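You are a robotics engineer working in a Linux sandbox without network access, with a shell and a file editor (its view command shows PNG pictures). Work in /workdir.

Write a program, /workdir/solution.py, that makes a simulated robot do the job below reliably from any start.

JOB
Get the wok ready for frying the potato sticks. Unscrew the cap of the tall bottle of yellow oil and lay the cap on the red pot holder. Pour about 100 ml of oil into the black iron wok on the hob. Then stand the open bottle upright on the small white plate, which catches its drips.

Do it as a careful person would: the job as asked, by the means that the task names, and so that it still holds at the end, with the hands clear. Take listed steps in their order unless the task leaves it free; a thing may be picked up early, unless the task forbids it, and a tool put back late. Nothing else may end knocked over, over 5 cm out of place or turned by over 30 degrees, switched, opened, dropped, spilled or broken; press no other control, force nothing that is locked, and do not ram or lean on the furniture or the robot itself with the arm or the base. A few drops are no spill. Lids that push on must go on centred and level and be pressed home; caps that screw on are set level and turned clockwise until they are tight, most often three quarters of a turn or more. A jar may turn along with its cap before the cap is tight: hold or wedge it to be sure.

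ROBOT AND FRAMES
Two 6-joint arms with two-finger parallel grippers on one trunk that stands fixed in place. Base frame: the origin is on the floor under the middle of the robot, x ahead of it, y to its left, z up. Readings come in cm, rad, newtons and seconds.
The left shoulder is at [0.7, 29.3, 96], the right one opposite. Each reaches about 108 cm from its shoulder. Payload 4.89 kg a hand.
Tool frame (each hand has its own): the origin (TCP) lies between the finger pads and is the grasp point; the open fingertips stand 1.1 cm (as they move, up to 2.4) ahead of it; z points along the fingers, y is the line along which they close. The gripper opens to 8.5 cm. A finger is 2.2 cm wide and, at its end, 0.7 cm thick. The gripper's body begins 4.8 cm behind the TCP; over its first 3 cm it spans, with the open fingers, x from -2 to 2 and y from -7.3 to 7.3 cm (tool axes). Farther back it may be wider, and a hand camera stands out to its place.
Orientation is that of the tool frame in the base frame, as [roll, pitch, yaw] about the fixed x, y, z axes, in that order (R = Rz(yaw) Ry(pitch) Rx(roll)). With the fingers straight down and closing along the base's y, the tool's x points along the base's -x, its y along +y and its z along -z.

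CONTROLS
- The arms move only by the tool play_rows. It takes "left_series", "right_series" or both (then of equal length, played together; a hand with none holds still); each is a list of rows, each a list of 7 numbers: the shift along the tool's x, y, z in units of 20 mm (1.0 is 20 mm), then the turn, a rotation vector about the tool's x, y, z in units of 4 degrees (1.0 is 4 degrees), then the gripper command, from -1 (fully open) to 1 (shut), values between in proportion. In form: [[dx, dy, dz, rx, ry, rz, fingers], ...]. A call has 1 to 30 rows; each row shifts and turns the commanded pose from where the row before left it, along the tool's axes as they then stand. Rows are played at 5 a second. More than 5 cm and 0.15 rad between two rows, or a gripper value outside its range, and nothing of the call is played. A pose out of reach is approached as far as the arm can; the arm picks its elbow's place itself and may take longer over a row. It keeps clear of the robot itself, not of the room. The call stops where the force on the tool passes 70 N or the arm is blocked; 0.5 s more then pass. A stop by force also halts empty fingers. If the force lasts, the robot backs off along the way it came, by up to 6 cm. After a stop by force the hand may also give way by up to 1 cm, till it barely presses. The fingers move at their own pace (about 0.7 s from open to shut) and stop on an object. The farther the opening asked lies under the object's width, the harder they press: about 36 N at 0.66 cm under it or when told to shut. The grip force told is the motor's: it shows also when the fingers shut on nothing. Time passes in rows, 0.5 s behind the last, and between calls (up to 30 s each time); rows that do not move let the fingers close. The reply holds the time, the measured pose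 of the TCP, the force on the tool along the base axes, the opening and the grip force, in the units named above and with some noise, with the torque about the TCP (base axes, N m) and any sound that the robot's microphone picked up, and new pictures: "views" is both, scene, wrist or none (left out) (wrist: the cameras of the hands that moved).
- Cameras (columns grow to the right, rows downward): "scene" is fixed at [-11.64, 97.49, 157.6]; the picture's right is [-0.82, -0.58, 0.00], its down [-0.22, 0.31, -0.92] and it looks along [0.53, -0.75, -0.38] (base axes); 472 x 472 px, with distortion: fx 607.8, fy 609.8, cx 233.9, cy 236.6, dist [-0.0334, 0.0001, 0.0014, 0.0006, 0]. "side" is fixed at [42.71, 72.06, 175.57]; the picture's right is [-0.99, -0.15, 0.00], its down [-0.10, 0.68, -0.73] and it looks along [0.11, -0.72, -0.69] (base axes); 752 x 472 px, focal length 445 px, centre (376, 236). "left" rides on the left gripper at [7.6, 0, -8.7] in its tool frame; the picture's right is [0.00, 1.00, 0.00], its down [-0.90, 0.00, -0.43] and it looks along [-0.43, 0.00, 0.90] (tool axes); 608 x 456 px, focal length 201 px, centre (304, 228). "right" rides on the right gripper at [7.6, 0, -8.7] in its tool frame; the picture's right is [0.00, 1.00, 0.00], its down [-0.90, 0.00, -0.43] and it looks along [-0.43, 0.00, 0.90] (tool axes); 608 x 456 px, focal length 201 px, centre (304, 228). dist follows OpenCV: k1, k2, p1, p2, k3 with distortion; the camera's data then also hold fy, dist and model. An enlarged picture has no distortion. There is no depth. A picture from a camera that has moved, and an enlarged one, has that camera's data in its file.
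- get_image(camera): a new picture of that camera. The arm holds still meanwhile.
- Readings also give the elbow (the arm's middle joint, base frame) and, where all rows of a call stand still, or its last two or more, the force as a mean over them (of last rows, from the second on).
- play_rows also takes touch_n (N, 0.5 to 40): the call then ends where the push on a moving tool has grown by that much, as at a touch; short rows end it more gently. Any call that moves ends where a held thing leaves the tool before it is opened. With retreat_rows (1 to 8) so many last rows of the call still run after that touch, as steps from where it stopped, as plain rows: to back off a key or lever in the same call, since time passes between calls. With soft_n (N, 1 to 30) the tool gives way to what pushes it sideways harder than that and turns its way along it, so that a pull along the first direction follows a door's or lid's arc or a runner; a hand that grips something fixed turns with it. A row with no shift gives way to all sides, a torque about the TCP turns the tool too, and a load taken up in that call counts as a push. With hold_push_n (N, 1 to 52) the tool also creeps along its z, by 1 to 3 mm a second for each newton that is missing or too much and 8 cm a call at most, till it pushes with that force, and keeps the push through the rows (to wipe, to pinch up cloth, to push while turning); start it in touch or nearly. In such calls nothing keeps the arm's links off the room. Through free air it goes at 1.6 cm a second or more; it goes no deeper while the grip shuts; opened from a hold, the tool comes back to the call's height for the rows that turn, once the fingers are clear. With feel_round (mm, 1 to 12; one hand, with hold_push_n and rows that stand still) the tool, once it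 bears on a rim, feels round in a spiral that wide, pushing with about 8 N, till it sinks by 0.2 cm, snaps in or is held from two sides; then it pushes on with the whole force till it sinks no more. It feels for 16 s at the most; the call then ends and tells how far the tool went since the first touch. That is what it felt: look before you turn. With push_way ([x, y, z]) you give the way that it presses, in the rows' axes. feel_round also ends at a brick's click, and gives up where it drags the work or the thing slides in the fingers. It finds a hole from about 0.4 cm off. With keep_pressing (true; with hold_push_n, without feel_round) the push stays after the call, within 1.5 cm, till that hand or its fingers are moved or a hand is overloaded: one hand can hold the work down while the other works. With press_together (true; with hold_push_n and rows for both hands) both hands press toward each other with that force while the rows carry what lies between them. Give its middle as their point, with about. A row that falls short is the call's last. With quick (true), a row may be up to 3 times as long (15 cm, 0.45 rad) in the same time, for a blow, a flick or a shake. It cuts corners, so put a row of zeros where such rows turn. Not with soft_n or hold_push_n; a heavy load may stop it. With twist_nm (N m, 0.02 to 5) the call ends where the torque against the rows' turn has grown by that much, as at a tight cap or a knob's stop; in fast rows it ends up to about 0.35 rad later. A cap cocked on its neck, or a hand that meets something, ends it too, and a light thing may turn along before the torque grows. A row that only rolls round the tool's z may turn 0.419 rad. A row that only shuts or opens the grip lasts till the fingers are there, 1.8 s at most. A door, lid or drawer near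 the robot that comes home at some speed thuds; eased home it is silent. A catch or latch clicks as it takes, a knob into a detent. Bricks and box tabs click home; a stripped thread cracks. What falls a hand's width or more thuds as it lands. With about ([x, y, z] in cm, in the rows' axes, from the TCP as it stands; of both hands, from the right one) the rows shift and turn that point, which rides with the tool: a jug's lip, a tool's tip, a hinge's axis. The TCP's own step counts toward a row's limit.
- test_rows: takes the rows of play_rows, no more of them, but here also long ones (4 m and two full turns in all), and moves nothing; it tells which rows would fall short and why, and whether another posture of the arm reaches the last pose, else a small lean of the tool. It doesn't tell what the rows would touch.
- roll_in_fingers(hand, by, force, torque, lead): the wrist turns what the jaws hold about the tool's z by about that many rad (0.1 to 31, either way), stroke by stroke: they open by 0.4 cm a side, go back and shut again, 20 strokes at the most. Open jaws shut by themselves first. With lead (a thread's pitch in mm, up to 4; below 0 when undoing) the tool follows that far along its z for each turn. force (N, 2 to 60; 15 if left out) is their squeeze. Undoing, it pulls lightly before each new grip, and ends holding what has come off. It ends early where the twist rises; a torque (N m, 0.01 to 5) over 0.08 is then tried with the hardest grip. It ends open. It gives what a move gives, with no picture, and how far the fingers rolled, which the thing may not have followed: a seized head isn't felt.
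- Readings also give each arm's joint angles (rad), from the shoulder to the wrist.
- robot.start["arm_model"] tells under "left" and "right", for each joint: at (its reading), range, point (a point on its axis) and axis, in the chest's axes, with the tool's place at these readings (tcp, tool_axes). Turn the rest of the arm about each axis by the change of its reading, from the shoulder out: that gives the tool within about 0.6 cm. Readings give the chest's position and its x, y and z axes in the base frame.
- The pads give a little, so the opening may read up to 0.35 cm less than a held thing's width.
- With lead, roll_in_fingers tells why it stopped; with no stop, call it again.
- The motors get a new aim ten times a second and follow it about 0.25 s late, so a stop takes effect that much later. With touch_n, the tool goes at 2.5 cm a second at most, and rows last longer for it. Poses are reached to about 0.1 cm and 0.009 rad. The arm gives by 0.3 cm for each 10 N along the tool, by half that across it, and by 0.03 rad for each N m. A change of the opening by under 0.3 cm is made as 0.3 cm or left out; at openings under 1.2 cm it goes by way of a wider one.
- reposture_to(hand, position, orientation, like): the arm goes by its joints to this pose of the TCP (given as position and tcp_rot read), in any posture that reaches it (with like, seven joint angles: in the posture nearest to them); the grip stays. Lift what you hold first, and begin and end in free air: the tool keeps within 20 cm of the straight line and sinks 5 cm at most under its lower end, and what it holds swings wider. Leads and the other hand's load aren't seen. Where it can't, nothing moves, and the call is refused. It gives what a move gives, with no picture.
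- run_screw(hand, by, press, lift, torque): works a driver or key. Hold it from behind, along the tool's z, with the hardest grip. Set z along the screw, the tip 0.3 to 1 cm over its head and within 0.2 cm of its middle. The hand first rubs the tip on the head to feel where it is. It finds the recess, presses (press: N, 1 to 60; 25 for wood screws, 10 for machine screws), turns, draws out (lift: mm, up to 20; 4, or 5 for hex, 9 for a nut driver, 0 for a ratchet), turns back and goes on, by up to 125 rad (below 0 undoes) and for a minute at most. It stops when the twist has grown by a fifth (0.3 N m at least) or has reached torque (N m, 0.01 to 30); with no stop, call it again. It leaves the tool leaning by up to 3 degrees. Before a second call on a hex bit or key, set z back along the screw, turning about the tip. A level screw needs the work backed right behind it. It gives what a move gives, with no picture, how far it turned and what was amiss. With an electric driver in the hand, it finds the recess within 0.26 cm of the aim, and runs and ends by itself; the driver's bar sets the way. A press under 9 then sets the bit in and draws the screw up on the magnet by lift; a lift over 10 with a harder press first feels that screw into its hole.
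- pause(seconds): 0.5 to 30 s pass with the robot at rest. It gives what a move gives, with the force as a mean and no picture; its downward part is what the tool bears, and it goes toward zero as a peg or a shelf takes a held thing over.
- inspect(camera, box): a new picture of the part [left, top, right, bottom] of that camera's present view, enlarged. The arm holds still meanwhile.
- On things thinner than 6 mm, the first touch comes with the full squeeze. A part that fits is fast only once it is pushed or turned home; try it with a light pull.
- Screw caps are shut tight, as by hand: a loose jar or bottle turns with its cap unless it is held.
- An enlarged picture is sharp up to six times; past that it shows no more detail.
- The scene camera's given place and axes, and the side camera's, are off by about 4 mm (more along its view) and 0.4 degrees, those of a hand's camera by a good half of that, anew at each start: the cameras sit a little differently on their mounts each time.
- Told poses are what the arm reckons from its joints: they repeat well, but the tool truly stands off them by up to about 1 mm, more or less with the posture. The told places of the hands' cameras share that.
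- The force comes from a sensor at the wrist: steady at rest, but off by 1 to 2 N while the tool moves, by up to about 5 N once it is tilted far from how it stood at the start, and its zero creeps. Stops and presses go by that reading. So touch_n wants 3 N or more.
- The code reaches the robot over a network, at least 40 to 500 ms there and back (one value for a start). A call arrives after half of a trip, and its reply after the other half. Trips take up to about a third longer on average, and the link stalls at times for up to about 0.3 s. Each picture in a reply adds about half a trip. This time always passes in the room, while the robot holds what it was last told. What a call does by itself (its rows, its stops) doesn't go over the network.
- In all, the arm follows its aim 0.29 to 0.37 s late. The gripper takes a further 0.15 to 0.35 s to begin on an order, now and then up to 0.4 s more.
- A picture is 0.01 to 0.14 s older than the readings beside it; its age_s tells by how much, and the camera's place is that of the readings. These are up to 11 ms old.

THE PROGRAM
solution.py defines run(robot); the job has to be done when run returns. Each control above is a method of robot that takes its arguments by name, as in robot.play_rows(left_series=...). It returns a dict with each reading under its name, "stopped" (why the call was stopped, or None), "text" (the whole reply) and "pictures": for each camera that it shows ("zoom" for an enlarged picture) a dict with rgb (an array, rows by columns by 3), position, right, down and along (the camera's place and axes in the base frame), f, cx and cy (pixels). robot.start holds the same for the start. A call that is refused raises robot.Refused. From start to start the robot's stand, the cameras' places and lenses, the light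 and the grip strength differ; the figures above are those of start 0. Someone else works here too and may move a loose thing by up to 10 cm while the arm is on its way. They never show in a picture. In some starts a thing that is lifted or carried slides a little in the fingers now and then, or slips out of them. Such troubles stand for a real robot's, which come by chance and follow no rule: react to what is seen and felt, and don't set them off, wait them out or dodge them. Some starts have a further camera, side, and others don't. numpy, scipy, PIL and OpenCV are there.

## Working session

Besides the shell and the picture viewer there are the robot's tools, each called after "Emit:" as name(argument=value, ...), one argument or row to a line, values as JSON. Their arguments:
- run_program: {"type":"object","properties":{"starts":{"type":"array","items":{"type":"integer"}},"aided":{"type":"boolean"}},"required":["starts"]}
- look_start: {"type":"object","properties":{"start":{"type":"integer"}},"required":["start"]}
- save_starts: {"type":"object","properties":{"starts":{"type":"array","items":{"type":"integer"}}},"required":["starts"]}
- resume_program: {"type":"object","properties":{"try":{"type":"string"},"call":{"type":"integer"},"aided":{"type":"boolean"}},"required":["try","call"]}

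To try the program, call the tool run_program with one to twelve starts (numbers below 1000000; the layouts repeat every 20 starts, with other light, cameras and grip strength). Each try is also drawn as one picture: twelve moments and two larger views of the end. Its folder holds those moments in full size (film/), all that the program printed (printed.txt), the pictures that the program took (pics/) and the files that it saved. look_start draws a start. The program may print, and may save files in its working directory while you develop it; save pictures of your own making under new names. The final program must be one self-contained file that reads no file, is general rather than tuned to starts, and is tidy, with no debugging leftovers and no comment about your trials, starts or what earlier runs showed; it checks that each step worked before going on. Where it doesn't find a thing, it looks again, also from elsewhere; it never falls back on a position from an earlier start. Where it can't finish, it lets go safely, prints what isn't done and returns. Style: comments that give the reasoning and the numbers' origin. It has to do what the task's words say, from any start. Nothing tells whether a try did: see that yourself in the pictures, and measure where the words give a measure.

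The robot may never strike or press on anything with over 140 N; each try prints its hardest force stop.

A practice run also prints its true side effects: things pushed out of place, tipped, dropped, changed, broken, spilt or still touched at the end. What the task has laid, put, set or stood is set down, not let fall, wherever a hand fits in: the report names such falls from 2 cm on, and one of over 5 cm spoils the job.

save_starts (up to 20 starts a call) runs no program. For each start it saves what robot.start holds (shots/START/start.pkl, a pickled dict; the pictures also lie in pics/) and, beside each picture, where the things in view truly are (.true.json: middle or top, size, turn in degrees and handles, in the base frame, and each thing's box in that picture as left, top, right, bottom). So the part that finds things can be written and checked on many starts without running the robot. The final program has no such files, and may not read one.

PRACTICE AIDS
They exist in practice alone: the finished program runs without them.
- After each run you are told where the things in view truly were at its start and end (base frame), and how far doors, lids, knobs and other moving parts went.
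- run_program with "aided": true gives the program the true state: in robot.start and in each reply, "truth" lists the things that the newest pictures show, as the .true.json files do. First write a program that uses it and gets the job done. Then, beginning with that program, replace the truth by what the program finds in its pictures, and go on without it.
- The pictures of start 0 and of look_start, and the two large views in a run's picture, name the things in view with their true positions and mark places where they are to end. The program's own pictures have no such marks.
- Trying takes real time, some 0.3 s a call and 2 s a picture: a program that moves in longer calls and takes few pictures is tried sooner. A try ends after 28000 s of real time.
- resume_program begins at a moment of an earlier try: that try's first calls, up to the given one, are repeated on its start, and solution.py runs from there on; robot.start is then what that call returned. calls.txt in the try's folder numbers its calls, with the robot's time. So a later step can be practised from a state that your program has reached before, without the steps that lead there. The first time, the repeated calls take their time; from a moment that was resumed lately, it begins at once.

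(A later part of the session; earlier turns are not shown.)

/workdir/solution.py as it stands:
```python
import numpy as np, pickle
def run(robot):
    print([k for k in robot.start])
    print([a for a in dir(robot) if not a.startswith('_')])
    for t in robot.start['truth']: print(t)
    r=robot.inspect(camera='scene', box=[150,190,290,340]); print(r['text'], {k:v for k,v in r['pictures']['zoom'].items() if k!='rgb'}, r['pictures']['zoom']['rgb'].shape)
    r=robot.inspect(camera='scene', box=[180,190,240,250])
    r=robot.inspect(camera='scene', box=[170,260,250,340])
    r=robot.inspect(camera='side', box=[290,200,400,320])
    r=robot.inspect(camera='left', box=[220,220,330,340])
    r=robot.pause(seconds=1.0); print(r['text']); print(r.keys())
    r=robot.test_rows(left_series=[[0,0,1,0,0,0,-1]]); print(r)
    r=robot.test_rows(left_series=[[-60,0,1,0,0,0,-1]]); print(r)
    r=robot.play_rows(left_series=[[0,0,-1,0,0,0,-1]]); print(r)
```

Emit:
run_program(
  starts=[0],
  aided=true,
)

```text
start 0: the program ran to its end; ended at 3 s after 9 calls; force stops 0; side effects: none; picture: runs/002_start0/film.png
truly, at the start (base frame, cm): sunflower oil bottle middle [60.0, 7.0, 103.6], turned -90.0 degrees; iron wok middle [79.0, -23.5, 100.0], turned 38.0 degrees; side plate middle [56.0, 27.0, 91.0], turned -90.0 degrees; lid middle [60.0, 7.0, 116.7], turned -90.0 degrees
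truly, at the end (base frame, cm): sunflower oil bottle middle [60.0, 7.0, 103.6], turned -90.0 degrees; iron wok middle [79.0, -23.5, 100.0], turned 38.0 degrees; side plate middle [56.0, 27.0, 91.0], turned -90.0 degrees; lid middle [60.0, 7.0, 116.7], turned -90.0 degrees
, 27.0, 91.0], 'size': [18.0, 17.7, 2.0], 'yaw': -90.0, 'tilt': 0, 'foot_top_z': [90.0, 92.0]}, {'name': 'lid', 'centre': [60.0, 7.0, 116.7], 'size': [3.7, 3.7, 1.8], 'yaw': -90.0, 'tilt': 0, 'foot_top_z': [115.8, 117.6]}], 'pictures': {}}
{'stopped': None, 'text': "time: 3.1\nleft_position: [35.7, 15.16, 135.77]\nleft_tcp_rot: [3.141, 0.0, -3.142]\nleft_wrist_force: [0.2, -0.3, -0.4]\nleft_ft_torque: [0.05, 0.04, -0.02]\nleft_grip_width: 8.51\nleft_gripper_force: 0.1\nleft_joint angles: [0.393, -0.115, 0.0, 1.098, 0.983, 1.571, 0.393]\nleft_elbow: [1.2, 43.21, 138.19]\nright_position: [37.15, -11.1, 133.5]\nright_tcp_rot: [-3.141, 0.0, -3.142]\nright_wrist_force: [0.0, -0.1, -0.1]\nright_ft_torque: [0.01, 0.0, 0.0]\nright_grip_width: 8.51\nright_gripper_force: 0.1\nright_joint angles: [0.471, -0.056, 0.0, 1.112, 1.056, 1.571, 0.471]\nright_elbow: [3.61, -42.4, 138.38]\nleft joints allow a turn about the tool's z of: [3.316, -2.618]\nchest position: [-0.01, 0.01, 96.01]\nchest axes: [[1.0, 0.0, 0.0], [0.0, 1.0, 0.0], [0.0, 0.0, 1.0]]", 'time': 3.1, 'left_position': [35.7, 15.16, 135.77], 'left_tcp_rot': [3.141, 0.0, -3.142], 'left_wrist_force': [0.2, -0.3, -0.4], 'left_ft_torque': [0.05, 0.04, -0.02], 'left_grip_width': 8.51, 'left_gripper_force': 0.1, 'left_joint angles': [0.393, -0.115, 0.0, 1.098, 0.983, 1.571, 0.393], 'left_elbow': [1.2, 43.21, 138.19], 'right_position': [37.15, -11.1, 133.5], 'right_tcp_rot': [-3.141, 0.0, -3.142], 'right_wrist_force': [0.0, -0.1, -0.1], 'right_ft_torque': [0.01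, 0.0, 0.0], 'right_grip_width': 8.51, 'right_gripper_force': 0.1, 'right_joint angles': [0.471, -0.056, 0.0, 1.112, 1.056, 1.571, 0.471], 'right_elbow': [3.61, -42.4, 138.38], "left joints allow a turn about the tool's z of": [3.316, -2.618], 'chest position': [-0.01, 0.01, 96.01], 'chest axes': [[1.0, 0.0, 0.0], [0.0, 1.0, 0.0], [0.0, 0.0, 1.0]], 'truth': [{'name': 'sunflower oil bottle', 'centre': [60.0, 7.0, 103.6], 'size': [8.0, 8.0, 27.3], 'yaw': -90.0, 'tilt': 0, 'foot_top_z': [90.0, 117.3]}, {'name': 'iron wok', 'centre': [79.0, -23.5, 100.0], 'size': [32.9, 25.1, 10.4], 'yaw': 38.0, 'tilt': 0, 'foot_top_z': [94.8, 105.2], 'handles': [[91.4, -13.8, 104.6], [66.5, -33.2, 104.6]]}, {'name': 'side plate', 'centre': [56.0, 27.0, 91.0], 'size': [18.0, 17.7, 2.0], 'yaw': -90.0, 'tilt': 0, 'foot_top_z': [90.0, 92.0]}, {'name': 'lid', 'centre': [60.0, 7.0, 116.7], 'size': [3.7, 3.7, 1.8], 'yaw': -90.0, 'tilt': 0, 'foot_top_z': [115.8, 117.6]}], 'pictures': {}}
```

```bash
cd /workdir; ls -R runs/002_start0; cut -c1-900 runs/002_start0/printed.txt | head -70; cat runs/002_start0/calls.txt
```

```text
runs/002_start0:
calls.txt
film
film.png
pics
printed.txt
solution.py

runs/002_start0/film:
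00_0s.png
01_0s.png
02_0s.png
03_0s.png
04_0s.png
05_0s.png
06_3s.png
07_3s.png
08_3s.png
09_3s.png
10_3s.png
11_3s.png

runs/002_start0/pics:
000_left.json
000_left.png
000_right.json
000_right.png
000_scene.json
000_scene.png
000_side.json
000_side.png
001_zoom.json
001_zoom.png
002_zoom.json
002_zoom.png
003_zoom.json
003_zoom.png
004_zoom.json
004_zoom.png
005_zoom.json
005_zoom.png
['stopped', 'text', 'time', 'left_position', 'left_tcp_rot', 'left_wrist_force', 'left_ft_torque', 'left_grip_width', 'left_gripper_force', 'left_joint angles', 'left_elbow', 'right_position', 'right_tcp_rot', 'right_wrist_force', 'right_ft_torque', 'right_grip_width', 'right_gripper_force', 'right_joint angles', 'right_elbow', 'chest position', 'chest axes', 'truth', 'pictures', 'arm_model']
['Refused', 'start']
{'name': 'sunflower oil bottle', 'centre': [60.0, 7.0, 103.6], 'size': [8.0, 8.0, 27.3], 'yaw': -90.0, 'tilt': 0, 'foot_top_z': [90.0, 117.3]}
{'name': 'iron wok', 'centre': [79.0, -23.5, 100.0], 'size': [32.9, 25.1, 10.4], 'yaw': 38.0, 'tilt': 0, 'foot_top_z': [94.8, 105.2], 'handles': [[91.4, -13.8, 104.6], [66.5, -33.2, 104.6]]}
{'name': 'side plate', 'centre': [56.0, 27.0, 91.0], 'size': [18.0, 17.7, 2.0], 'yaw': -90.0, 'tilt': 0, 'foot_top_z': [90.0, 92.0]}
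{'name': 'lid', 'centre': [60.0, 7.0, 116.7], 'size': [3.7, 3.7, 1.8], 'yaw': -90.0, 'tilt': 0, 'foot_top_z': [115.8, 117.6]}
3.15 times; it has an f, cx and cy of its own {'position': array([-11.64,  97.49, 157.6 ]), 'right': array([-0.817 , -0.5766,  0.    ]), 'down': array([-0.2218,  0.3144, -0.923 ]), 'along': array([ 0.5322, -0.7541, -0.3848]), 'f': 1917.0, 'cx': 279.8, 'cy': 146.6, 'age_s': 0.099} (472, 472, 3)
time: 2.0
left_position: [35.72, 15.16, 133.82]
left_tcp_rot: [3.141, 0.0, -3.142]
left_wrist_force: [-0.1, -0.1, 0.1]
left_mean force: [-0.06, 0.0, 0.05]
left_ft_torque: [0.02, -0.01, 0.0]
left_grip_width: 8.51
left_gripper_force: 0.0
left_joint angles: [0.394, -0.141, 0.0, 1.178, 1.037, 1.571, 0.393]
left_elbow: [0.21, 43.71, 138.1]
right_position: [37.15, -11.1, 133.5]
right_tcp_rot: [-3.141, 0.0, -3.142]
right_wrist_force: [-0.1, 0.0, -0.2]
right_mean force: [-0.03, 0.0, 0.05]
right_ft_torque: [0.01, -0.02, 0.0]
right_grip_width: 8.51
right_gripper_force: 0.1
right_joint angles: [0.471, -0.056, 0.0, 1.112, 1.056, 1.571, 0.471]
right_elbow: [3.61, -42.4, 138.38]
chest position: [-0.01, 0.01, 96.01]
chest axes: [[1.0, 0.0, 0.0], [0.0, 1.0, 0.0], [0.0, 0.0, 1.0]]
dict_keys(['stopped', 'text', 'time', 'left_position', 'left_tcp_rot', 'left_wrist_force', 'left_mean force', 'left_ft_torque', 'left_grip_width', 'left_gripper_force', 'left_joint angles', 'left_elbow', 'right_position', 'right_tcp_rot', 'right_wrist_force', 'right_mean force', 'right_ft_torque', 'right_grip_width', 'right_gripper_force', 'right_joint angles', 'right_elbow', 'chest position', 'chest axes', 'truth', 'pictures'])
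{'stopped': None, 'text': 'every row is in reach', 'every row is in reach': '', 'truth': [{'name': 'sunflower oil bottle', 'centre': [60.0, 7.0, 103.6], 'size': [8.0, 8.0, 27.3], 'yaw': -90.0, 'tilt': 0, 'foot_top_z': [90.0, 117.3]}, {'name': 'iron wok', 'centre': [79.0, -23.5, 100.0], 'size': [32.9, 25.1, 10.4], 'yaw': 38.0, 'tilt': 0, 'foot_top_z': [94.8, 105.2], 'handles': [[91.4, -13.8, 104.6], [66.5, -33.2, 104.6]]}, {'name': 'side plate', 'centre': [56.0, 27.0, 91.0], 'size': [18.0, 17.7, 2.0], 'yaw': -90.0, 'tilt': 0, 'foot_top_z': [90.0, 92.0]}, {'name': 'lid', 'centre': [60.0, 7.0, 116.7], 'size': [3.7, 3.7, 1.8], 'yaw': -90.0, 'tilt': 0, 'foot_top_z': [115.8, 117.6]}], 'pictures': {}}
{'stopped': None, 'text': 'left hand would fall short: row 1 (row 1: joint 3 at its end (1 is at the shoulder); short by 90.1 cm and 0.0 rad; no clear posture reaches the last pose from here)', 'left hand would fall short': 'row 1 (row 1: joint 3 at its end (1 is at the shoulder); short by 90.1 cm and 0.0 rad; no clear posture reaches the last pose from here)', 'truth': [{'name': 'sunflower oil bottle', 'centre': [60.0, 7.0, 103.6], 'size': [8.0, 8.0, 27.3], 'yaw': -90.0, 'tilt': 0, 'foot_top_z': [90.0, 117.3]}, {'name': 'iron wok', 'centre': [79.0, -23.5, 100.0], 'size': [32.9, 25.1, 10.4], 'yaw': 38.0, 'tilt': 0, 'foot_top_z': [94.8, 105.2], 'handles': [[91.4, -13.8, 104.6], [66.5, -33.2, 104.6]]}, {'name': 'side plate', 'centre': [56.0, 27.0, 91.0], 'size': [18.0, 17.7, 2.0], 'yaw': -90.0, 'tilt': 0, 'foot_top_z': [90.0, 92.0]}, {'name': 'lid', 'centre': [60.0, 7.0, 116.7], 'size': [3
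{'stopped': None, 'text': "time: 3.1\nleft_position: [35.7, 15.16, 135.77]\nleft_tcp_rot: [3.141, 0.0, -3.142]\nleft_wrist_force: [0.2, -0.3, -0.4]\nleft_ft_torque: [0.05, 0.04, -0.02]\nleft_grip_width: 8.51\nleft_gripper_force: 0.1\nleft_joint angles: [0.393, -0.115, 0.0, 1.098, 0.983, 1.571, 0.393]\nleft_elbow: [1.2, 43.21, 138.19]\nright_position: [37.15, -11.1, 133.5]\nright_tcp_rot: [-3.141, 0.0, -3.142]\nright_wrist_force: [0.0, -0.1, -0.1]\nright_ft_torque: [0.01, 0.0, 0.0]\nright_grip_width: 8.51\nright_gripper_force: 0.1\nright_joint angles: [0.471, -0.056, 0.0, 1.112, 1.056, 1.571, 0.471]\nright_elbow: [3.61, -42.4, 138.38]\nleft joints allow a turn about the tool's z of: [3.316, -2.618]\nchest position: [-0.01, 0.01, 96.01]\nchest axes: [[1.0, 0.0, 0.0], [0.0, 1.0, 0.0], [0.0, 0.0, 1.0]]", 'time': 3.1, 'left_position': [35.7, 15.16, 135.77], 'left_tcp_rot': [3.141, 0.0, -3.142
1 0.1 s inspect
2 0.2 s inspect
3 0.2 s inspect
4 0.3 s inspect
5 0.4 s inspect
6 2.0 s pause
7 2.1 s test_rows
8 2.1 s test_rows
9 3.1 s play_rows
```

```bash
cd /workdir; cat > dev/cat.py <<'E'
import sys, cv2, numpy as np
out=sys.argv[1]; n=int(sys.argv[2]); h=int(sys.argv[3]); fs=sys.argv[4:]
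ims=[cv2.imread(f) for f in fs]
ims=[cv2.resize(i,(int(i.shape[1]*h/i.shape[0]),h),interpolation=cv2.INTER_AREA if i.shape[0]>h else cv2.INTER_CUBIC) for i in ims]
for i,f in zip(ims,fs): cv2.putText(i,'/'.join(f.split('/')[-3::2])[-34:],(3,14),0,0.45,(0,0,255),1)
rows=[np.hstack(ims[i:i+n]) for i in range(0,len(ims),n)]
w=max(r.shape[1] for r in rows)
cv2.imwrite(out,np.vstack([np.pad(r,((0,0),(0,w-r.shape[1]),(0,0))) for r in rows]))
E
python3 dev/cat.py dev/v.png 3 472 runs/002_start0/pics/*zoom.png
```

```text
(no output)
```

View /workdir/dev/v.png

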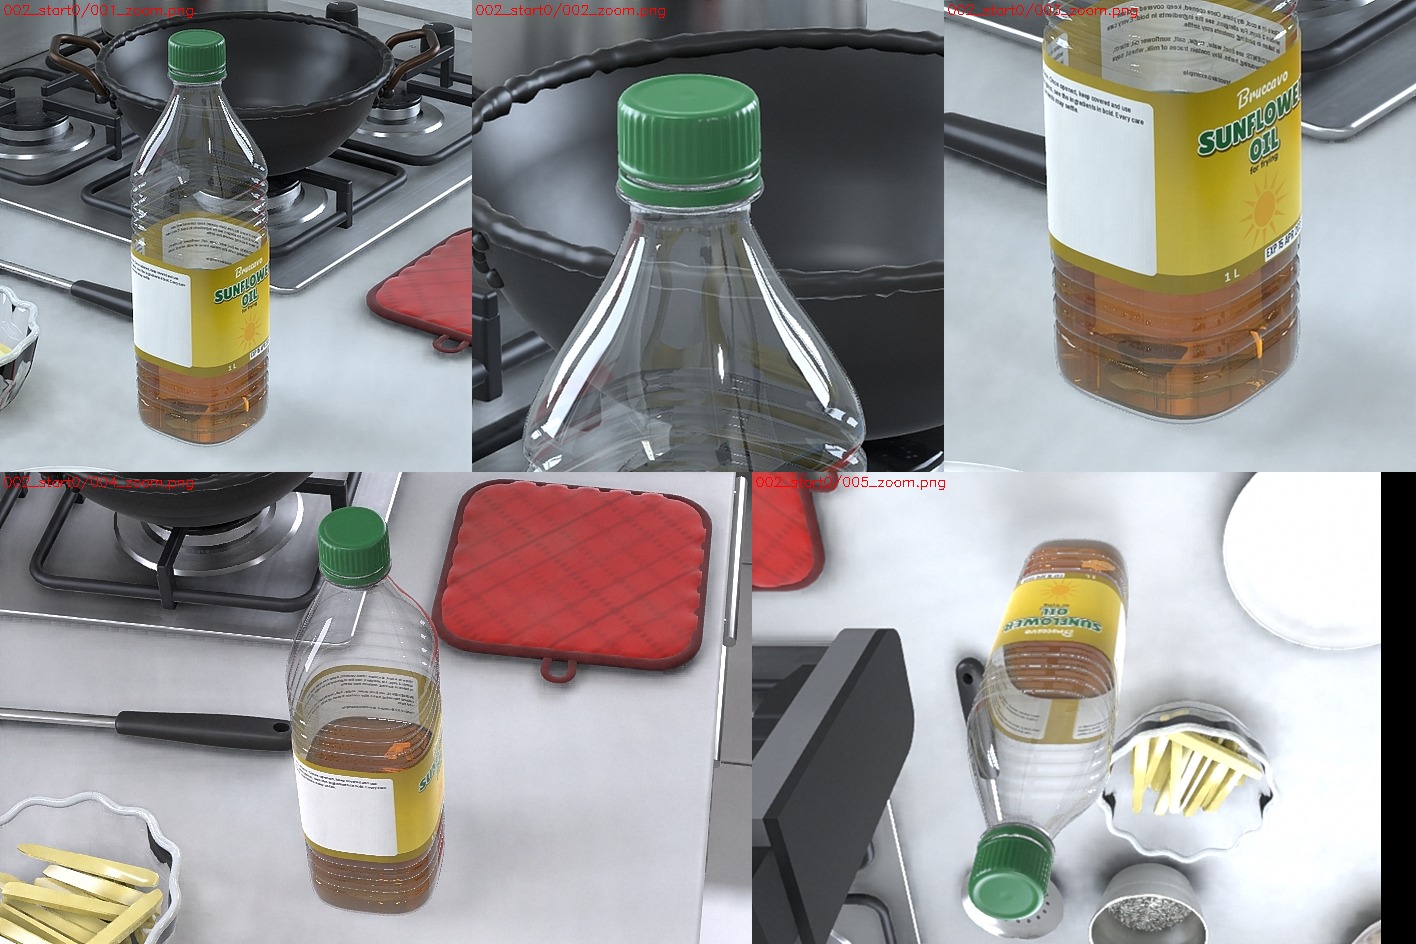

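```bash
cd /workdir; cat > dev/kin.py <<'E'
import numpy as np, pickle
from scipy.spatial.transform import Rotation as Rot
from scipy.optimize import least_squares
D=pickle.load(open('/workdir/shots/0/start.pkl','rb'))
def fk(hand,q,links=False):
    m=D['arm_model'][hand]; R=np.eye(3); t=np.zeros(3); pts=[]
    for a,p,q0,qi in zip(m['axis'],m['point'],m['at'],q):
        a=np.array(a);p=np.array(p); pts.append(R@p+t+[0,0,96])
        if not a.any(): continue
        Ri=Rot.from_rotvec(a/np.linalg.norm(a)*(qi-q0)).as_matrix()
        t=t+R@(p-Ri@p); R=R@Ri
    P=R@np.array(m['tcp'])+t+[0,0,96]; T=R@np.array(m['tool_axes']).T
    return (P,T,np.array(pts)) if links else (P,T)
def ik(hand,P,R,seed):
    idx=[0,1,3,4,5,6]
    def f(x):
        q=np.zeros(7);q[idx]=x;p,r=fk(hand,q)
        return np.r_[(p-P)/30,Rot.from_matrix(r@R.T).as_rotvec()]
    s=least_squares(f,np.array(seed)[idx]); q=np.zeros(7);q[idx]=s.x
    return q,np.linalg.norm(s.fun)
def side(yaw,roll=0,pitch=0):
    R=np.array([[0,0,1],[0,-1,0],[1,0,0]],float)
    return Rot.from_euler('z',yaw,degrees=True).as_matrix()@Rot.from_euler('y',pitch,degrees=True).as_matrix()@R@Rot.from_euler('z',roll,degrees=True).as_matrix()
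if __name__=='__main__':
    np.set_printoptions(precision=2,suppress=True,linewidth=200)
    print(fk('left',[0.393, -0.115, 0.0, 1.098, 0.983, 1.571, 0.393]))
    for name,seed in (('flip',[0.4,0,0,1.8,0,-1.57,0]),('noflip',[0.4,0,0,1.8,3,1.57,3])):
      for P,yaw,roll in (([45,7,125],0,0),([45,7,101],0,0),([35,7,101],0,0),([60,7,101],0,0),([65,2,101],0,0),([60,7,101],-30,0),([60,7,101],30,0),([60,7,101],-90,0),([84,-12,114],0,85),([88,-14,114],-20,85),([56,27,102],0,0),([56,27,102],-20,0)):
        q,e=ik('left',np.array(P,float),side(yaw,roll),seed)
        print(name,P,yaw,roll,q,round(e,4),*fk('left',q,True)[2][3:])
E
python3 dev/kin.py
```

```text
(array([ 35.73,  15.17, 135.75]), array([[-1.,  0.,  0.],
       [ 0.,  1.,  0.],
       [-0.,  0., -1.]]))
flip [45, 7, 125] 0 0 [ 0.81 -0.08  0.    1.74  0.09 -2.38  0.  ] 0.0 [  3.07  44.06 138.35] [ 29.99  15.74 135.  ] [ 20.79   7.   135.  ] [ 30.79   7.   125.  ]
flip [45, 7, 101] 0 0 [ 0.81  0.17  0.    2.16  0.76 -2.38  0.  ] 0.0 [ 10.34  36.41 137.91] [ 29.99  15.74 111.  ] [ 20.79   7.   111.  ] [ 30.79   7.   101.  ]
flip [35, 7, 101] 0 0 [ 1.05  0.11  0.    2.23  0.77 -2.62  0.  ] 0.0 [  7.65  37.75 138.26] [ 21.77  13.36 111.  ] [ 10.79   7.   111.  ] [ 20.79   7.   101.  ]
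flip [60, 7, 101] 0 0 [ 0.57  0.33  0.    1.93  0.7  -2.14  0.  ] 0.0 [ 17.32  33.91 136.16] [ 42.64  17.68 111.  ] [ 35.79   7.   111.  ] [ 45.79   7.   101.  ]
flip [65, 2, 101] 0 0 [ 0.6   0.47  0.    1.72  0.62 -2.17  0.  ] 0.0 [ 21.62  30.47 133.81] [ 47.95  12.48 111.  ] [ 40.79   2.   111.  ] [ 50.79   2.   101.  ]
flip [60, 7, 101] -30 0 [ 0.27  0.21  0.    2.1   0.74 -1.31  0.  ] 0.0 [ 14.52  38.95 137.53] [ 42.37  31.35 111.  ] [ 39.03  19.11 111.  ] [ 47.69  14.11 101.  ]
flip [60, 7, 101] 30 0 [ 0.72  0.57  0.    1.57  0.56 -2.82  0.  ] 0.0 [ 22.59  26.39 131.88] [ 47.44   4.4  111.  ] [ 39.03  -5.11 111.  ] [ 47.69  -0.1  101.  ]
flip [60, 7, 101] -90 0 [-0.05  0.52  0.    1.65  0.59  0.05 -0.  ] 0.0 [ 26.96  42.31 132.97] [ 59.39  43.89 111.  ] [ 60.    31.21 111.  ] [ 60.    21.21 101.  ]
flip [84, -12, 114] 0 85 [ 0.61  1.02  0.    0.4  -0.15 -2.18 -1.48] 0.0 [ 35.3   20.63 118.16] [ 67.07  -1.6  124.  ] [ 59.79 -12.   124.01] [ 69.79 -12.   114.  ]
flip [88, -14, 114] -20 85 [ 0.5   1.01  0.    0.42 -0.14 -1.72 -1.48] 0.0 [ 37.3   24.06 118.47] [ 71.34   5.41 124.  ] [ 65.25  -5.72 124.01] [ 74.65  -9.14 114.  ]
flip [56, 27, 102] 0 0 [ 0.06 -0.05  0.    2.36  0.74 -1.63  0.  ] 0.0 [  3.66  41.44 138.43] [ 32.56  39.67 112.  ] [ 31.79  27.   112.  ] [ 41.79  27.   102.  ]
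flip [56, 27, 102] -20 0 [-0.26 -0.1   0.    2.41  0.73 -0.97  0.  ] 0.0 [  1.87  40.19 138.26] [ 30.04  47.56 112.  ] [ 33.25  35.28 112.  ] [ 42.65  31.86 102.  ]
noflip [45, 7, 125] 0 0 [0.81 0.09 0.   2.11 3.78 2.38 3.14] 0.0 [  8.26  38.6  138.3 ] [ 29.99  15.75 115.  ] [ 20.79   7.   114.99] [ 30.79   7.   125.  ]
noflip [45, 7, 101] 0 0 [0.81 0.68 0.   2.24 4.48 2.38 3.14] 0.0 [ 23.8   22.26 129.16] [29.99 15.75 91.  ] [20.79  7.   90.99] [ 30.79   7.   101.  ]
noflip [35, 7, 101] 0 0 [1.05 0.66 0.   2.31 4.54 2.62 3.14] 0.0 [ 18.41  19.16 129.63] [21.77 13.37 91.  ] [10.79  7.   90.99] [ 20.79   7.   101.  ]
noflip [60, 7, 101] 0 0 [0.57 0.75 0.   2.   4.32 2.14 3.14] 0.0 [ 29.93  25.83 127.18] [42.63 17.69 91.  ] [35.79  7.   90.99] [ 45.79   7.   101.  ]
noflip [65, 2, 101] 0 0 [0.6  0.83 0.   1.78 4.18 2.17 3.14] 0.0 [ 31.45  23.75 124.73] [47.95 12.48 91.  ] [40.79  2.   90.99] [ 50.79   2.   101.  ]
noflip [60, 7, 101] -30 0 [0.27 0.69 0.   2.17 4.43 1.31 3.14] 0.0 [ 32.    34.18 128.7 ] [42.37 31.35 91.  ] [39.03 19.11 90.99] [ 47.69  14.11 101.  ]
noflip [60, 7, 101] 30 0 [0.72 0.89 0.   1.63 4.09 2.82 3.14] 0.0 [ 30.25  19.61 122.78] [47.44  4.4  91.  ] [39.03 -5.1  90.99] [ 47.69  -0.1  101.  ]
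noflip [60, 7, 101] -90 0 [-0.05  0.86  0.    1.71  4.14 -0.05  3.14] 0.0 [ 38.07  42.85 123.88] [59.39 43.89 91.  ] [60.01 31.21 90.99] [ 60.    21.21 101.  ]
noflip [84, -12, 114] 0 85 [0.61 1.09 0.   0.79 3.45 2.18 1.66] 0.0 [ 36.42  19.85 115.76] [ 67.06  -1.6  104.  ] [ 59.79 -11.99 104.  ] [ 69.79 -12.   114.  ]
noflip [88, -14, 114] -20 85 [0.5  1.08 0.   0.8  3.45 1.72 1.66] 0.0 [ 38.58  23.36 115.93] [ 71.35   5.42 104.  ] [ 65.25  -5.71 104.  ] [ 74.65  -9.14 114.  ]
noflip [56, 27, 102] 0 0 [0.06 0.6  0.   2.47 4.64 1.63 3.14] 0.0 [ 29.85  39.84 131.11] [32.56 39.67 92.  ] [31.79 27.   91.99] [ 41.79  27.   102.  ]
noflip [56, 27, 102] -20 0 [-0.26  0.6   0.    2.53  4.69  0.97  3.14] 0.0 [ 29.22  47.35 131.19] [30.04 47.56 92.  ] [33.25 35.28 91.99] [ 42.65  31.86 102.  ]
```

```bash
cd /workdir; cat > dev/lib0.py <<'E'
import numpy as np, pickle, cv2
from scipy.spatial.transform import Rotation as Rot
np.set_printoptions(precision=3,suppress=True,linewidth=200)
def rz(d): return Rot.from_euler('z',d,degrees=True).as_matrix()
def ry(d): return Rot.from_euler('y',d,degrees=True).as_matrix()
DOWN=np.diag([-1.,1,-1])
def side(yaw,roll=0,pitch=0): return rz(yaw)@ry(pitch)@np.array([[0,0,1],[0,-1,0],[1,0,0.]])@rz(roll)
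class B:
    def __init__(s,robot):
        s.robot=robot; s.r=dict(robot.start); s.g={'left':-1,'right':-1}; s.n=0
    def call(s,name,quiet=False,**k):
        r=getattr(s.robot,name)(**k); s.r.update(r); s.n+=1
        if not quiet:
            extra={a:b for a,b in r.items() if not any(a.startswith(p) for p in('left_','right_','chest','truth','pictures','text','time','left joints','right joints')) and b is not None}
            print(s.n,name,'t',r.get('time'),extra)
        return r
    def pose(s,h): return np.array(s.r[h+'_position']),Rot.from_euler('xyz',s.r[h+'_tcp_rot']).as_matrix()
    def show(s,h,tag=''):
        r=s.r; print('   ',tag,h,r[h+'_position'],r[h+'_tcp_rot'],'F',r[h+'_wrist_force'],r.get(h+'_mean force'),'T',r[h+'_ft_torque'],'w',r[h+'_grip_width'],r[h+'_gripper_force'],'q',r[h+'_joint angles'])
    def move(s,h,P=None,R=None,step=3.0,turn=0.12,grip=None,**k):
        p,r=s.pose(h); P=p if P is None else np.array(P,float); R=r if R is None else R
        if grip is not None: s.g[h]=grip
        w=Rot.from_matrix(r.T@R).as_rotvec(); n=max(1,int(np.ceil(max(np.linalg.norm(P-p)/step,np.linalg.norm(w)/turn))))
        rows=[]
        for i in range(n):
            ri=r@Rot.from_rotvec(w*i/n).as_matrix()
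            rows.append([*(ri.T@(P-p)/n/2).tolist(),*(np.degrees(w)/n/4).tolist(),s.g[h]])
        for i in range(0,n,30):
            o=s.call('play_rows',**{h+'_series':rows[i:i+30]},**k)
            if o['stopped']: break
        s.show(h); return o
    def grip(s,h,g):
        s.g[h]=g; o=s.call('play_rows',**{h+'_series':[[0,0,0,0,0,0,g]]*3}); s.show(h,'grip'); return o
    def truth(s,name): return next((t for t in s.r['truth'] if t['name']==name),None)
    def pic(s,c): return s.call('get_image',camera=c,quiet=True)['pictures'][c]
    def zoom(s,c,P,half):
        p=s.robot.start['pictures'][c] if c in('scene','side') else s.pic(c)
        d=np.array(P)-p['position']; z=d@p['along']; u=p['cx']+p['f']*(d@p['right'])/z; v=p['cy']+p['f']*(d@p['down'])/z; k=p['f']*half/z
        H,W=p['rgb'].shape[:2]
        return s.call('inspect',quiet=True,camera=c,box=[int(max(0,u-k)),int(max(0,v-k)),int(min(W,u+k)),int(min(H,v+k))])['pictures']['zoom']
E
cat > dev/e1.py <<'E'
def run(robot):
    b=B(robot); c=np.array(b.truth('sunflower oil bottle')['centre'])
    b.move('right',[40,-25,135])
    P=[c[0]-22,c[1]+5,125]
    b.call('reposture_to',hand='left',position=P,orientation=Rot.from_matrix(side(0)).as_euler('xyz').tolist(),like=[0.8,-0.1,0,1.75,0.1,-2.3,0]); b.show('left')
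    b.pic('left'); b.pic('scene'); b.pic('side')
    b.move('left',[c[0]-14,c[1],101],side(0)); b.pic('left')
    b.move('left',[c[0]-7,c[1],101],side(0)); b.pic('left')
    b.move('left',[c[0]-0,c[1],101],side(0),step=0.5,touch_n=4); b.pic('left'); b.zoom('side',[*c[:2],101],12)
    print(b.r['truth'])
    b.grip('left',1); b.pic('left'); b.zoom('side',[*c[:2],101],12)
    print(b.r['truth'])
    b.move('right',[c[0],c[1],128],rz(0)@DOWN); b.pic('right'); b.pic('side')
    b.move('right',[c[0],c[1],118.2],step=1,touch_n=4); b.pic('right')
    b.grip('right',0.3); b.zoom('scene',[*c[:2],117],6); b.zoom('side',[*c[:2],117],6); b.pic('right')
E
cat dev/lib0.py dev/e1.py > solution.py
```

```text
(no output)
```

Emit:
run_program(
  starts=[0],
  aided=true,
)

```text
start 0: the program ran to its end; ended at 30 s after 24 calls; force stops 0; side effects: oil is still touched; oil/cap is still touched; picture: runs/003_start0/film.png
truly, at the start (base frame, cm): sunflower oil bottle middle [60.0, 7.0, 103.6], turned -90.0 degrees; iron wok middle [79.0, -23.5, 100.0], turned 38.0 degrees; side plate middle [56.0, 27.0, 91.0], turned -90.0 degrees; lid middle [60.0, 7.0, 116.7], turned -90.0 degrees
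truly, at the end (base frame, cm): sunflower oil bottle middle [60.0, 7.0, 103.7], turned -90.0 degrees; iron wok middle [79.0, -23.5, 100.0], turned 38.0 degrees; side plate middle [56.0, 27.0, 91.0], turned -90.0 degrees; lid middle [60.0, 7.0, 116.7], turned -90.0 degrees; potato stick middle [75.6, 12.7, 92.2], turned -17.0 degrees; potato stick middle [76.7, 11.5, 92.5], turned -5.0 degrees; potato stick middle [74.0, 17.5, 93.3], turned 58.0 degrees; potato stick middle [76.1, 14.5, 92.9], turned -2.0 degrees; potato stick middle [76.3, 13.6, 91.9], turned -15.0 degrees; potato stick middle [77.5, 14.5, 92.1], turned -19.0 degrees; potato stick middle [76.9, 15.8, 92.1], turned -20.0 degrees; scalloped glass bowl middle [77.0, 15.5, 92.6], turned -90.0 degrees; potato stick middle [76.9, 16.7, 92.3], turned -23.0 degrees; potato stick middle [77.6, 18.2, 92.0], turned -22.0 degrees; potato stick middle [79.1, 16.7, 92.3], turned -21.0 degrees; potato stick middle [78.9, 18.8, 92.1], turned -26.0 degrees
 'lid', 'centre': [60.0, 7.0, 116.8], 'size': [3.7, 3.7, 1.8], 'yaw': -90.0, 'tilt': 0, 'foot_top_z': [115.8, 117.7]}, {'name': 'potato stick', 'centre': [73.6, 13.0, 91.2], 'size': [5.9, 0.9, 1.0], 'yaw': -56.0, 'tilt': 31, 'foot_top_z': [90.5, 91.9]}, {'name': 'potato stick', 'centre': [75.6, 12.7, 92.2], 'size': [8.2, 1.1, 1.1], 'yaw': -17.0, 'tilt': 28, 'foot_top_z': [91.0, 93.4]}, {'name': 'potato stick', 'centre': [76.7, 11.5, 92.5], 'size': [8.8, 1.2, 0.9], 'yaw': -5.0, 'tilt': 169, 'foot_top_z': [91.6, 93.5]}, {'name': 'potato stick', 'centre': [74.0, 17.5, 93.3], 'size': [9.5, 1.1, 1.1], 'yaw': 58.0, 'tilt': 171, 'foot_top_z': [92.6, 93.9]}, {'name': 'potato stick', 'centre': [76.1, 14.5, 92.9], 'size': [9.3, 0.9, 0.9], 'yaw': -2.0, 'tilt': 85, 'foot_top_z':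 [92.0, 93.8]}, {'name': 'potato stick', 'centre': [76.3, 13.6, 91.9], 'size': [7.0, 0.9, 1.1], 'yaw': -15.0, 'tilt': 41, 'foot_top_z': [91.1, 92.7]}, {'name': 'potato stick', 'centre': [76.6, 13.0, 91.1], 'size': [4.7, 1.3, 1.1], 'yaw': -15.0, 'tilt': 0, 'foot_top_z': [90.6, 91.7]}, {'name': 'potato stick', 'centre': [77.3, 11.1, 91.0], 'size': [3.5, 1.1, 1.1], 'yaw': -2.0, 'tilt': 92, 'foot_top_z': [90.4, 91.7]}, {'name': 'potato stick', 'centre': [77.5, 14.5, 92.1], 'size': [10.0, 1.0, 1.0], 'yaw': -19.0, 'tilt': 82, 'foot_top_z': [91.2, 92.9]}, {'name': 'potato stick', 'centre': [76.9, 15.8, 92.1], 'size': [9.1, 1.1, 0.9], 'yaw': -20.0, 'tilt': 3, 'foot_top_z': [91.5, 92.6]}, {'name': 'scalloped glass bowl', 'centre': [77.0, 15.5, 92.6], 'size': [14.4, 14.0, 5.3], 'yaw': -90.0, 'tilt': 0, 'foot_top_z': [90.0, 95.3]}, {'name': 'potato stick', 'centre': [76.9, 16.7, 92.3], 'size': [9.7, 0.9, 1.1], 'yaw': -23.0, 'tilt': 0, 'foot_top_z': [91.7, 92.8]}]
16 play_rows t 22.2 {'right hand out of reach, approached as far as the arm can': 'row 13 (row 13: joint 3 at its end (1 is at the shoulder); short by 2.8 cm and 0.0 rad)'}
     right [58.58, 4.7, 128.39] [3.14, 0.002, -3.142] F [-0.1, 0.2, -0.2] [-0.02, -0.31, -0.02] T [-0.02, -0.02, 0.01] w 8.51 0.1 q [0.534, 0.794, 0.0, 0.023, 0.82, 1.571, 0.534]
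19 play_rows t 27.3 {}
     right [59.99, 6.96, 118.17] [-3.141, 0.0, -3.142] F [0.3, -0.1, -0.1] [-0.02, -0.31, -0.02] T [0.02, 0.04, 0.01] w 8.51 0.2 q [0.552, 0.604, 0.0, 0.67, 1.274, 1.571, 0.552]
21 play_rows t 29.7 {}
    grip right [60.0, 6.94, 118.18] [-3.141, 0.0, -3.142] F [0.0, -0.5, -0.2] [0.0, -0.56, -0.17] T [0.06, 0.01, 0.02] w 3.64 28.1 q [0.552, 0.604, 0.0, 0.67, 1.274, 1.571, 0.552]
```

```bash
cd /workdir; cut -c1-330 runs/003_start0/printed.txt; python3 dev/cat.py dev/v.png 4 360 $(ls runs/003_start0/pics/*.png | grep -v 000_)
```

```text
1 play_rows t 1.8 {}
     right [39.96, -24.97, 135.02] [3.14, 0.0, -3.142] F [0.2, 0.0, -0.4] None T [0.0, 0.02, -0.01] w 8.51 0.1 q [0.103, -0.175, 0.0, 1.168, 0.995, 1.569, 0.103]
<frozen runpy>:88: UserWarning: Gimbal lock detected. Setting third angle to zero since it is not possible to uniquely determine all angles.
2 reposture_to t 7.2 {}
     left [37.99, 12.05, 124.99] [-2.077, -1.567, -1.063] F [5.5, -0.9, 0.1] None T [0.0, 0.04, 0.1] w 8.51 0.0 q [0.869, -0.267, 0.0, 1.888, 0.047, -2.442, -0.002]
6 play_rows t 10.1 {}
     left [46.03, 6.89, 101.09] [0.679, -1.564, 2.461] F [4.9, -0.9, 0.5] None T [0.0, 0.13, 0.11] w 8.51 0.0 q [0.791, 0.176, 0.0, 2.152, 0.766, -2.36, -0.002]
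8 play_rows t 11.5 {}
     left [52.97, 6.95, 100.93] [-1.594, -1.569, -1.551] F [5.3, -1.1, 0.2] None T [-0.03, 0.09, 0.11] w 8.51 0.1 q [0.667, 0.248, 0.0, 2.058, 0.735, -2.234, -0.003]
10 play_rows t 15.4 {}
     left [60.03, 6.98, 100.93] [2.901, -1.567, 0.244] F [5.2, -1.1, 0.3] None T [-0.02, 0.08, 0.12] w 8.51 0.0 q [0.571, 0.335, 0.0, 1.93, 0.689, -2.145, 0.003]
[{'name': 'sunflower oil bottle', 'centre': [60.0, 7.0, 103.6], 'size': [8.0, 8.0, 27.3], 'yaw': -90.0, 'tilt': 0, 'foot_top_z': [90.0, 117.3]}, {'name': 'iron wok', 'centre': [79.0, -23.5, 100.0], 'size': [32.9, 25.1, 10.4], 'yaw': 38.0, 'tilt': 0, 'foot_top_z': [94.8, 105.2], 'handles': [[91.4, -13.8, 104.6], [66.5, -33.2, 104
13 play_rows t 18.2 {}
    grip left [60.01, 6.98, 100.94] [0.616, -1.571, 2.529] F [4.7, -0.9, 0.3] [4.98, -0.76, 0.41] T [-0.02, 0.04, 0.1] w 7.6 36.5 q [0.571, 0.337, 0.0, 1.934, 0.7, -2.145, 0.0]
[{'name': 'sunflower oil bottle', 'centre': [60.0, 7.0, 103.7], 'size': [8.0, 8.0, 27.3], 'yaw': -90.0, 'tilt': 0, 'foot_top_z': [90.0, 117.3]}, {'name': 'iron wok', 'centre': [79.0, -23.5, 100.0], 'size': [32.9, 25.1, 10.4], 'yaw': 38.0, 'tilt': 0, 'foot_top_z': [94.8, 105.2], 'handles': [[91.4, -13.8, 104.6], [66.5, -33.2, 104
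16 play_rows t 22.2 {'right hand out of reach, approached as far as the arm can': 'row 13 (row 13: joint 3 at its end (1 is at the shoulder); short by 2.8 cm and 0.0 rad)'}
     right [58.58, 4.7, 128.39] [3.14, 0.002, -3.142] F [-0.1, 0.2, -0.2] [-0.02, -0.31, -0.02] T [-0.02, -0.02, 0.01] w 8.51 0.1 q [0.534, 0.794, 0.0, 0.023, 0.82, 1.571, 0.534]
19 play_rows t 27.3 {}
     right [59.99, 6.96, 118.17] [-3.141, 0.0, -3.142] F [0.3, -0.1, -0.1] [-0.02, -0.31, -0.02] T [0.02, 0.04, 0.01] w 8.51 0.2 q [0.552, 0.604, 0.0, 0.67, 1.274, 1.571, 0.552]
21 play_rows t 29.7 {}
    grip right [60.0, 6.94, 118.18] [-3.141, 0.0, -3.142] F [0.0, -0.5, -0.2] [0.0, -0.56, -0.17] T [0.06, 0.01, 0.02] w 3.64 28.1 q [0.552, 0.604, 0.0, 0.67, 1.274, 1.571, 0.552]
```

View /workdir/dev/v.png

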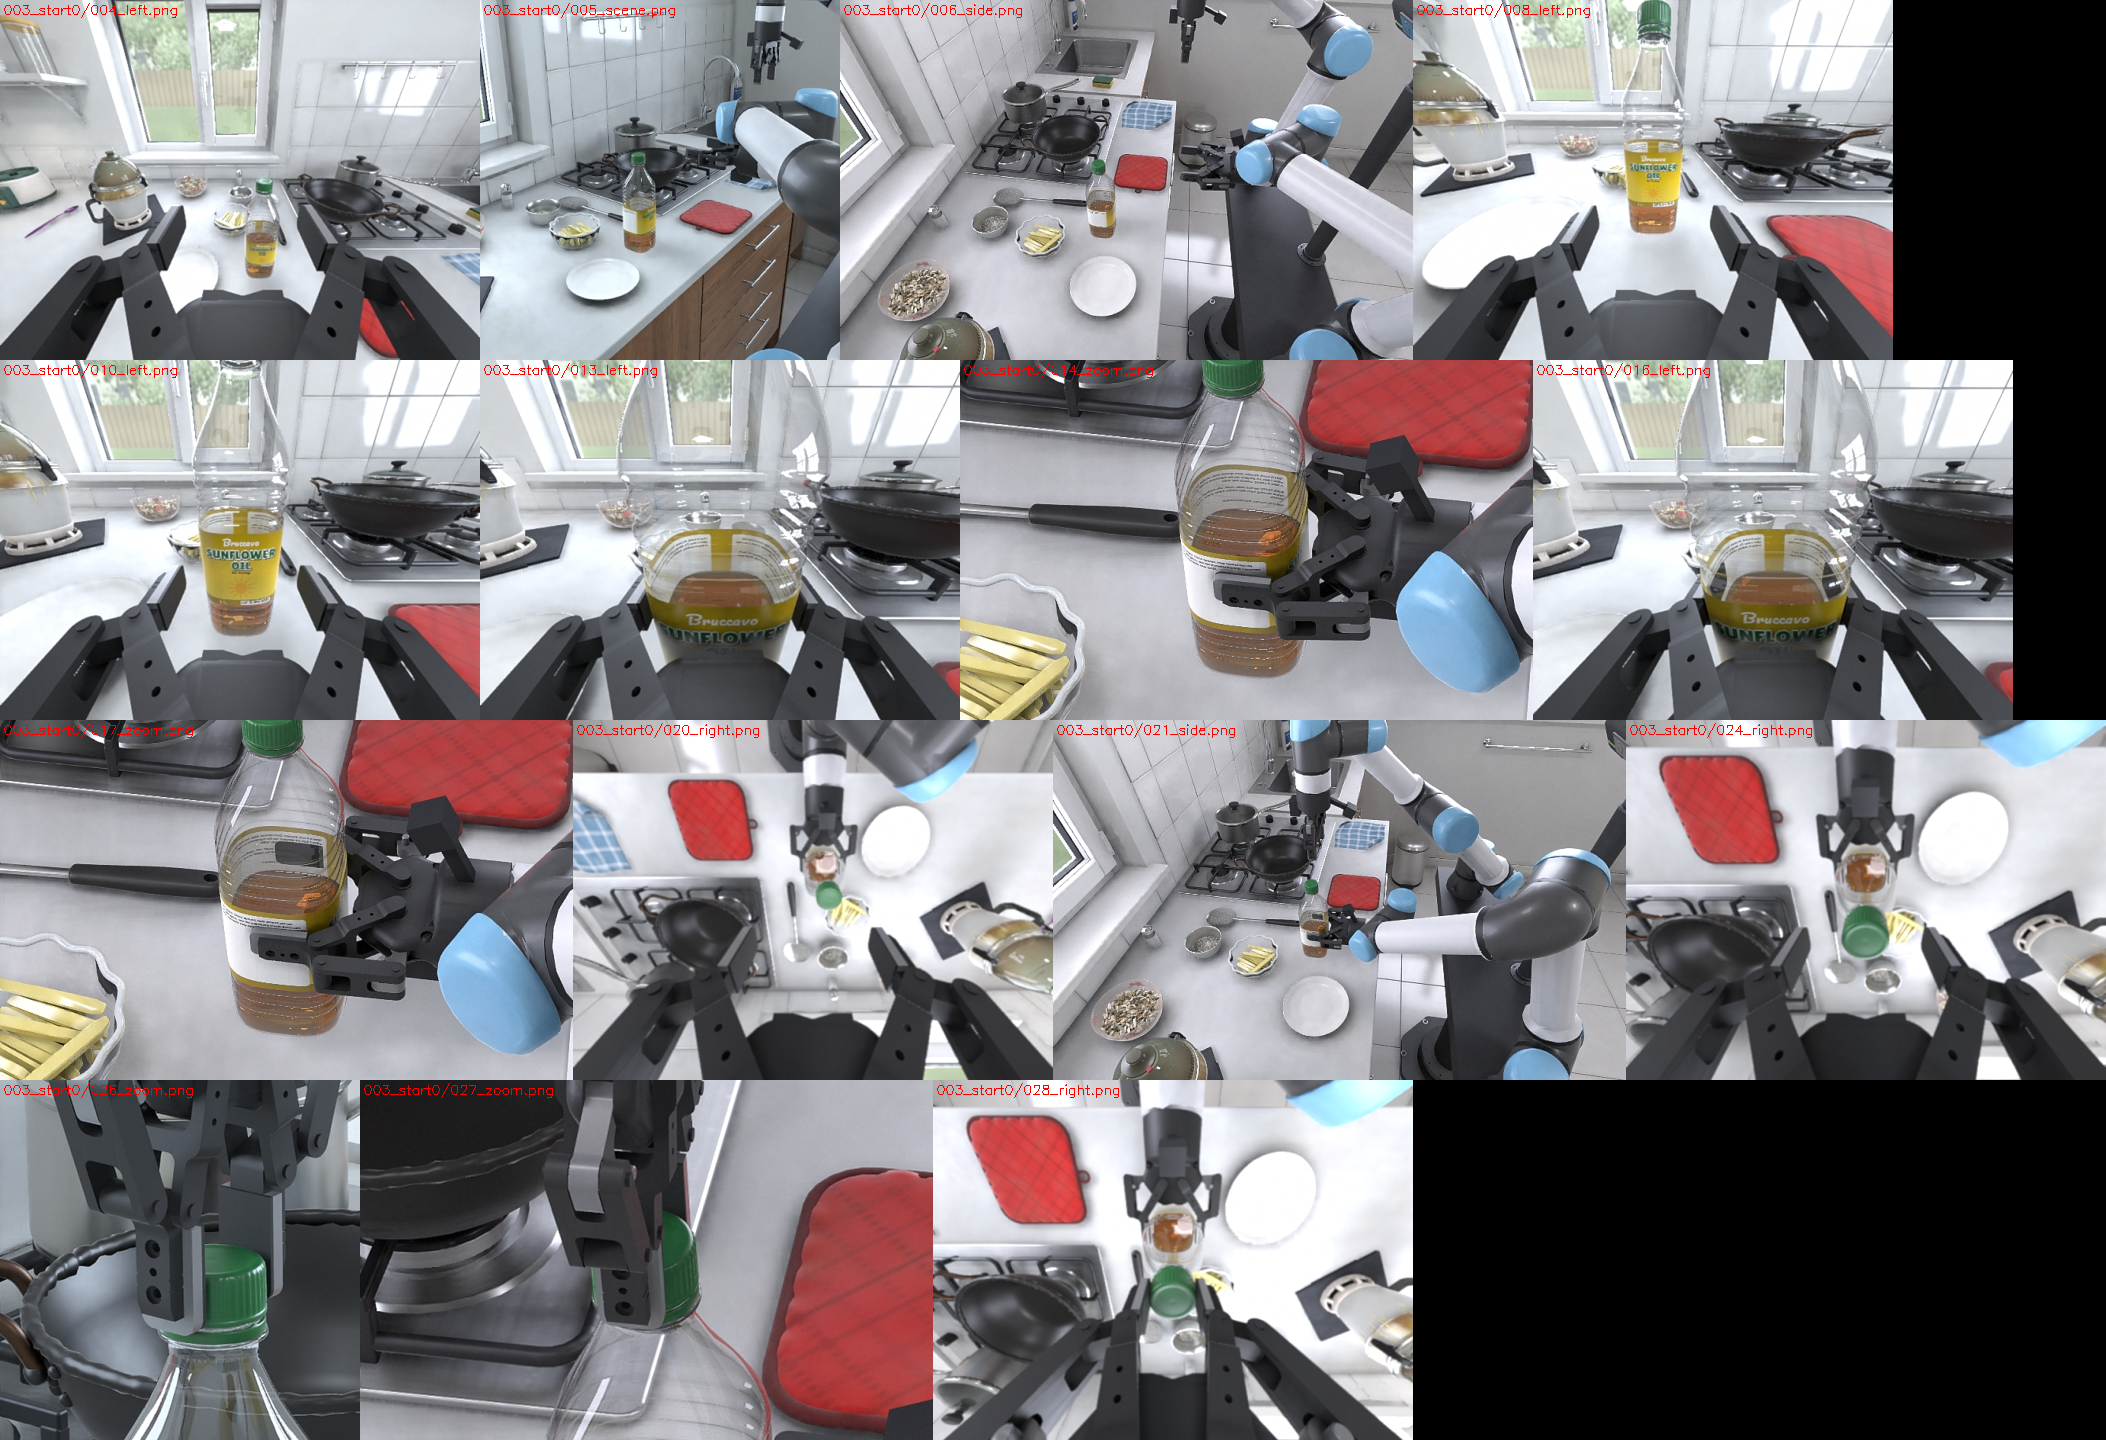

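```bash
cd /workdir; cat runs/003_start0/calls.txt | tail -8; python3 - <<'E'
import re
s=open('dev/lib0.py').read()
s=s.replace("p=s.robot.start['pictures'][c] if c in('scene','side') else s.pic(c)","p=s.cams.get(c) or s.pic(c)\n        if c in('scene','side'): s.cams[c]=p")
s=s.replace("s.n=0","s.n=0; s.cams={}")
s=s.replace("    def pic(","    def tr(s,*names): print('    truth',[(t['name'][:9],t['centre'],t['yaw'],t['tilt']) for t in s.r['truth'] if t['name'] in ('lid','sunflower oil bottle')+names], {k for t in s.r['truth'] for k in t}-{'name','centre','size','yaw','tilt','foot_top_z','handles'})\n    def pic(")
open('dev/lib0.py','w').write(s)
E
cat > dev/e2.py <<'E'
def run(robot):
    b=B(robot); b.g={'left':1,'right':0.3}; c=[60,7]
    for i in range(4):
        r=b.call('roll_in_fingers',hand='right',by=-12,force=30,torque=2.0,lead=-3); print(r['text'][-600:]); b.show('right'); b.show('left')
        b.zoom('scene',[*c[:2],117],6); b.tr()
        if r['right_gripper_force']>5: break
    b.g['right']=0.3
    p,R=b.pose('right'); b.move('right',p+[0,0,2.5],step=0.5); b.zoom('scene',[*c[:2],117],6); b.zoom('side',[*c[:2],117],6); b.tr()
E
cat dev/lib0.py dev/e2.py > solution.py
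```

```text
17 22.2 s get_image
18 22.3 s get_image
19 27.3 s play_rows
20 27.3 s get_image
21 29.7 s play_rows
22 29.8 s inspect
23 29.9 s inspect
24 30.0 s get_image
```

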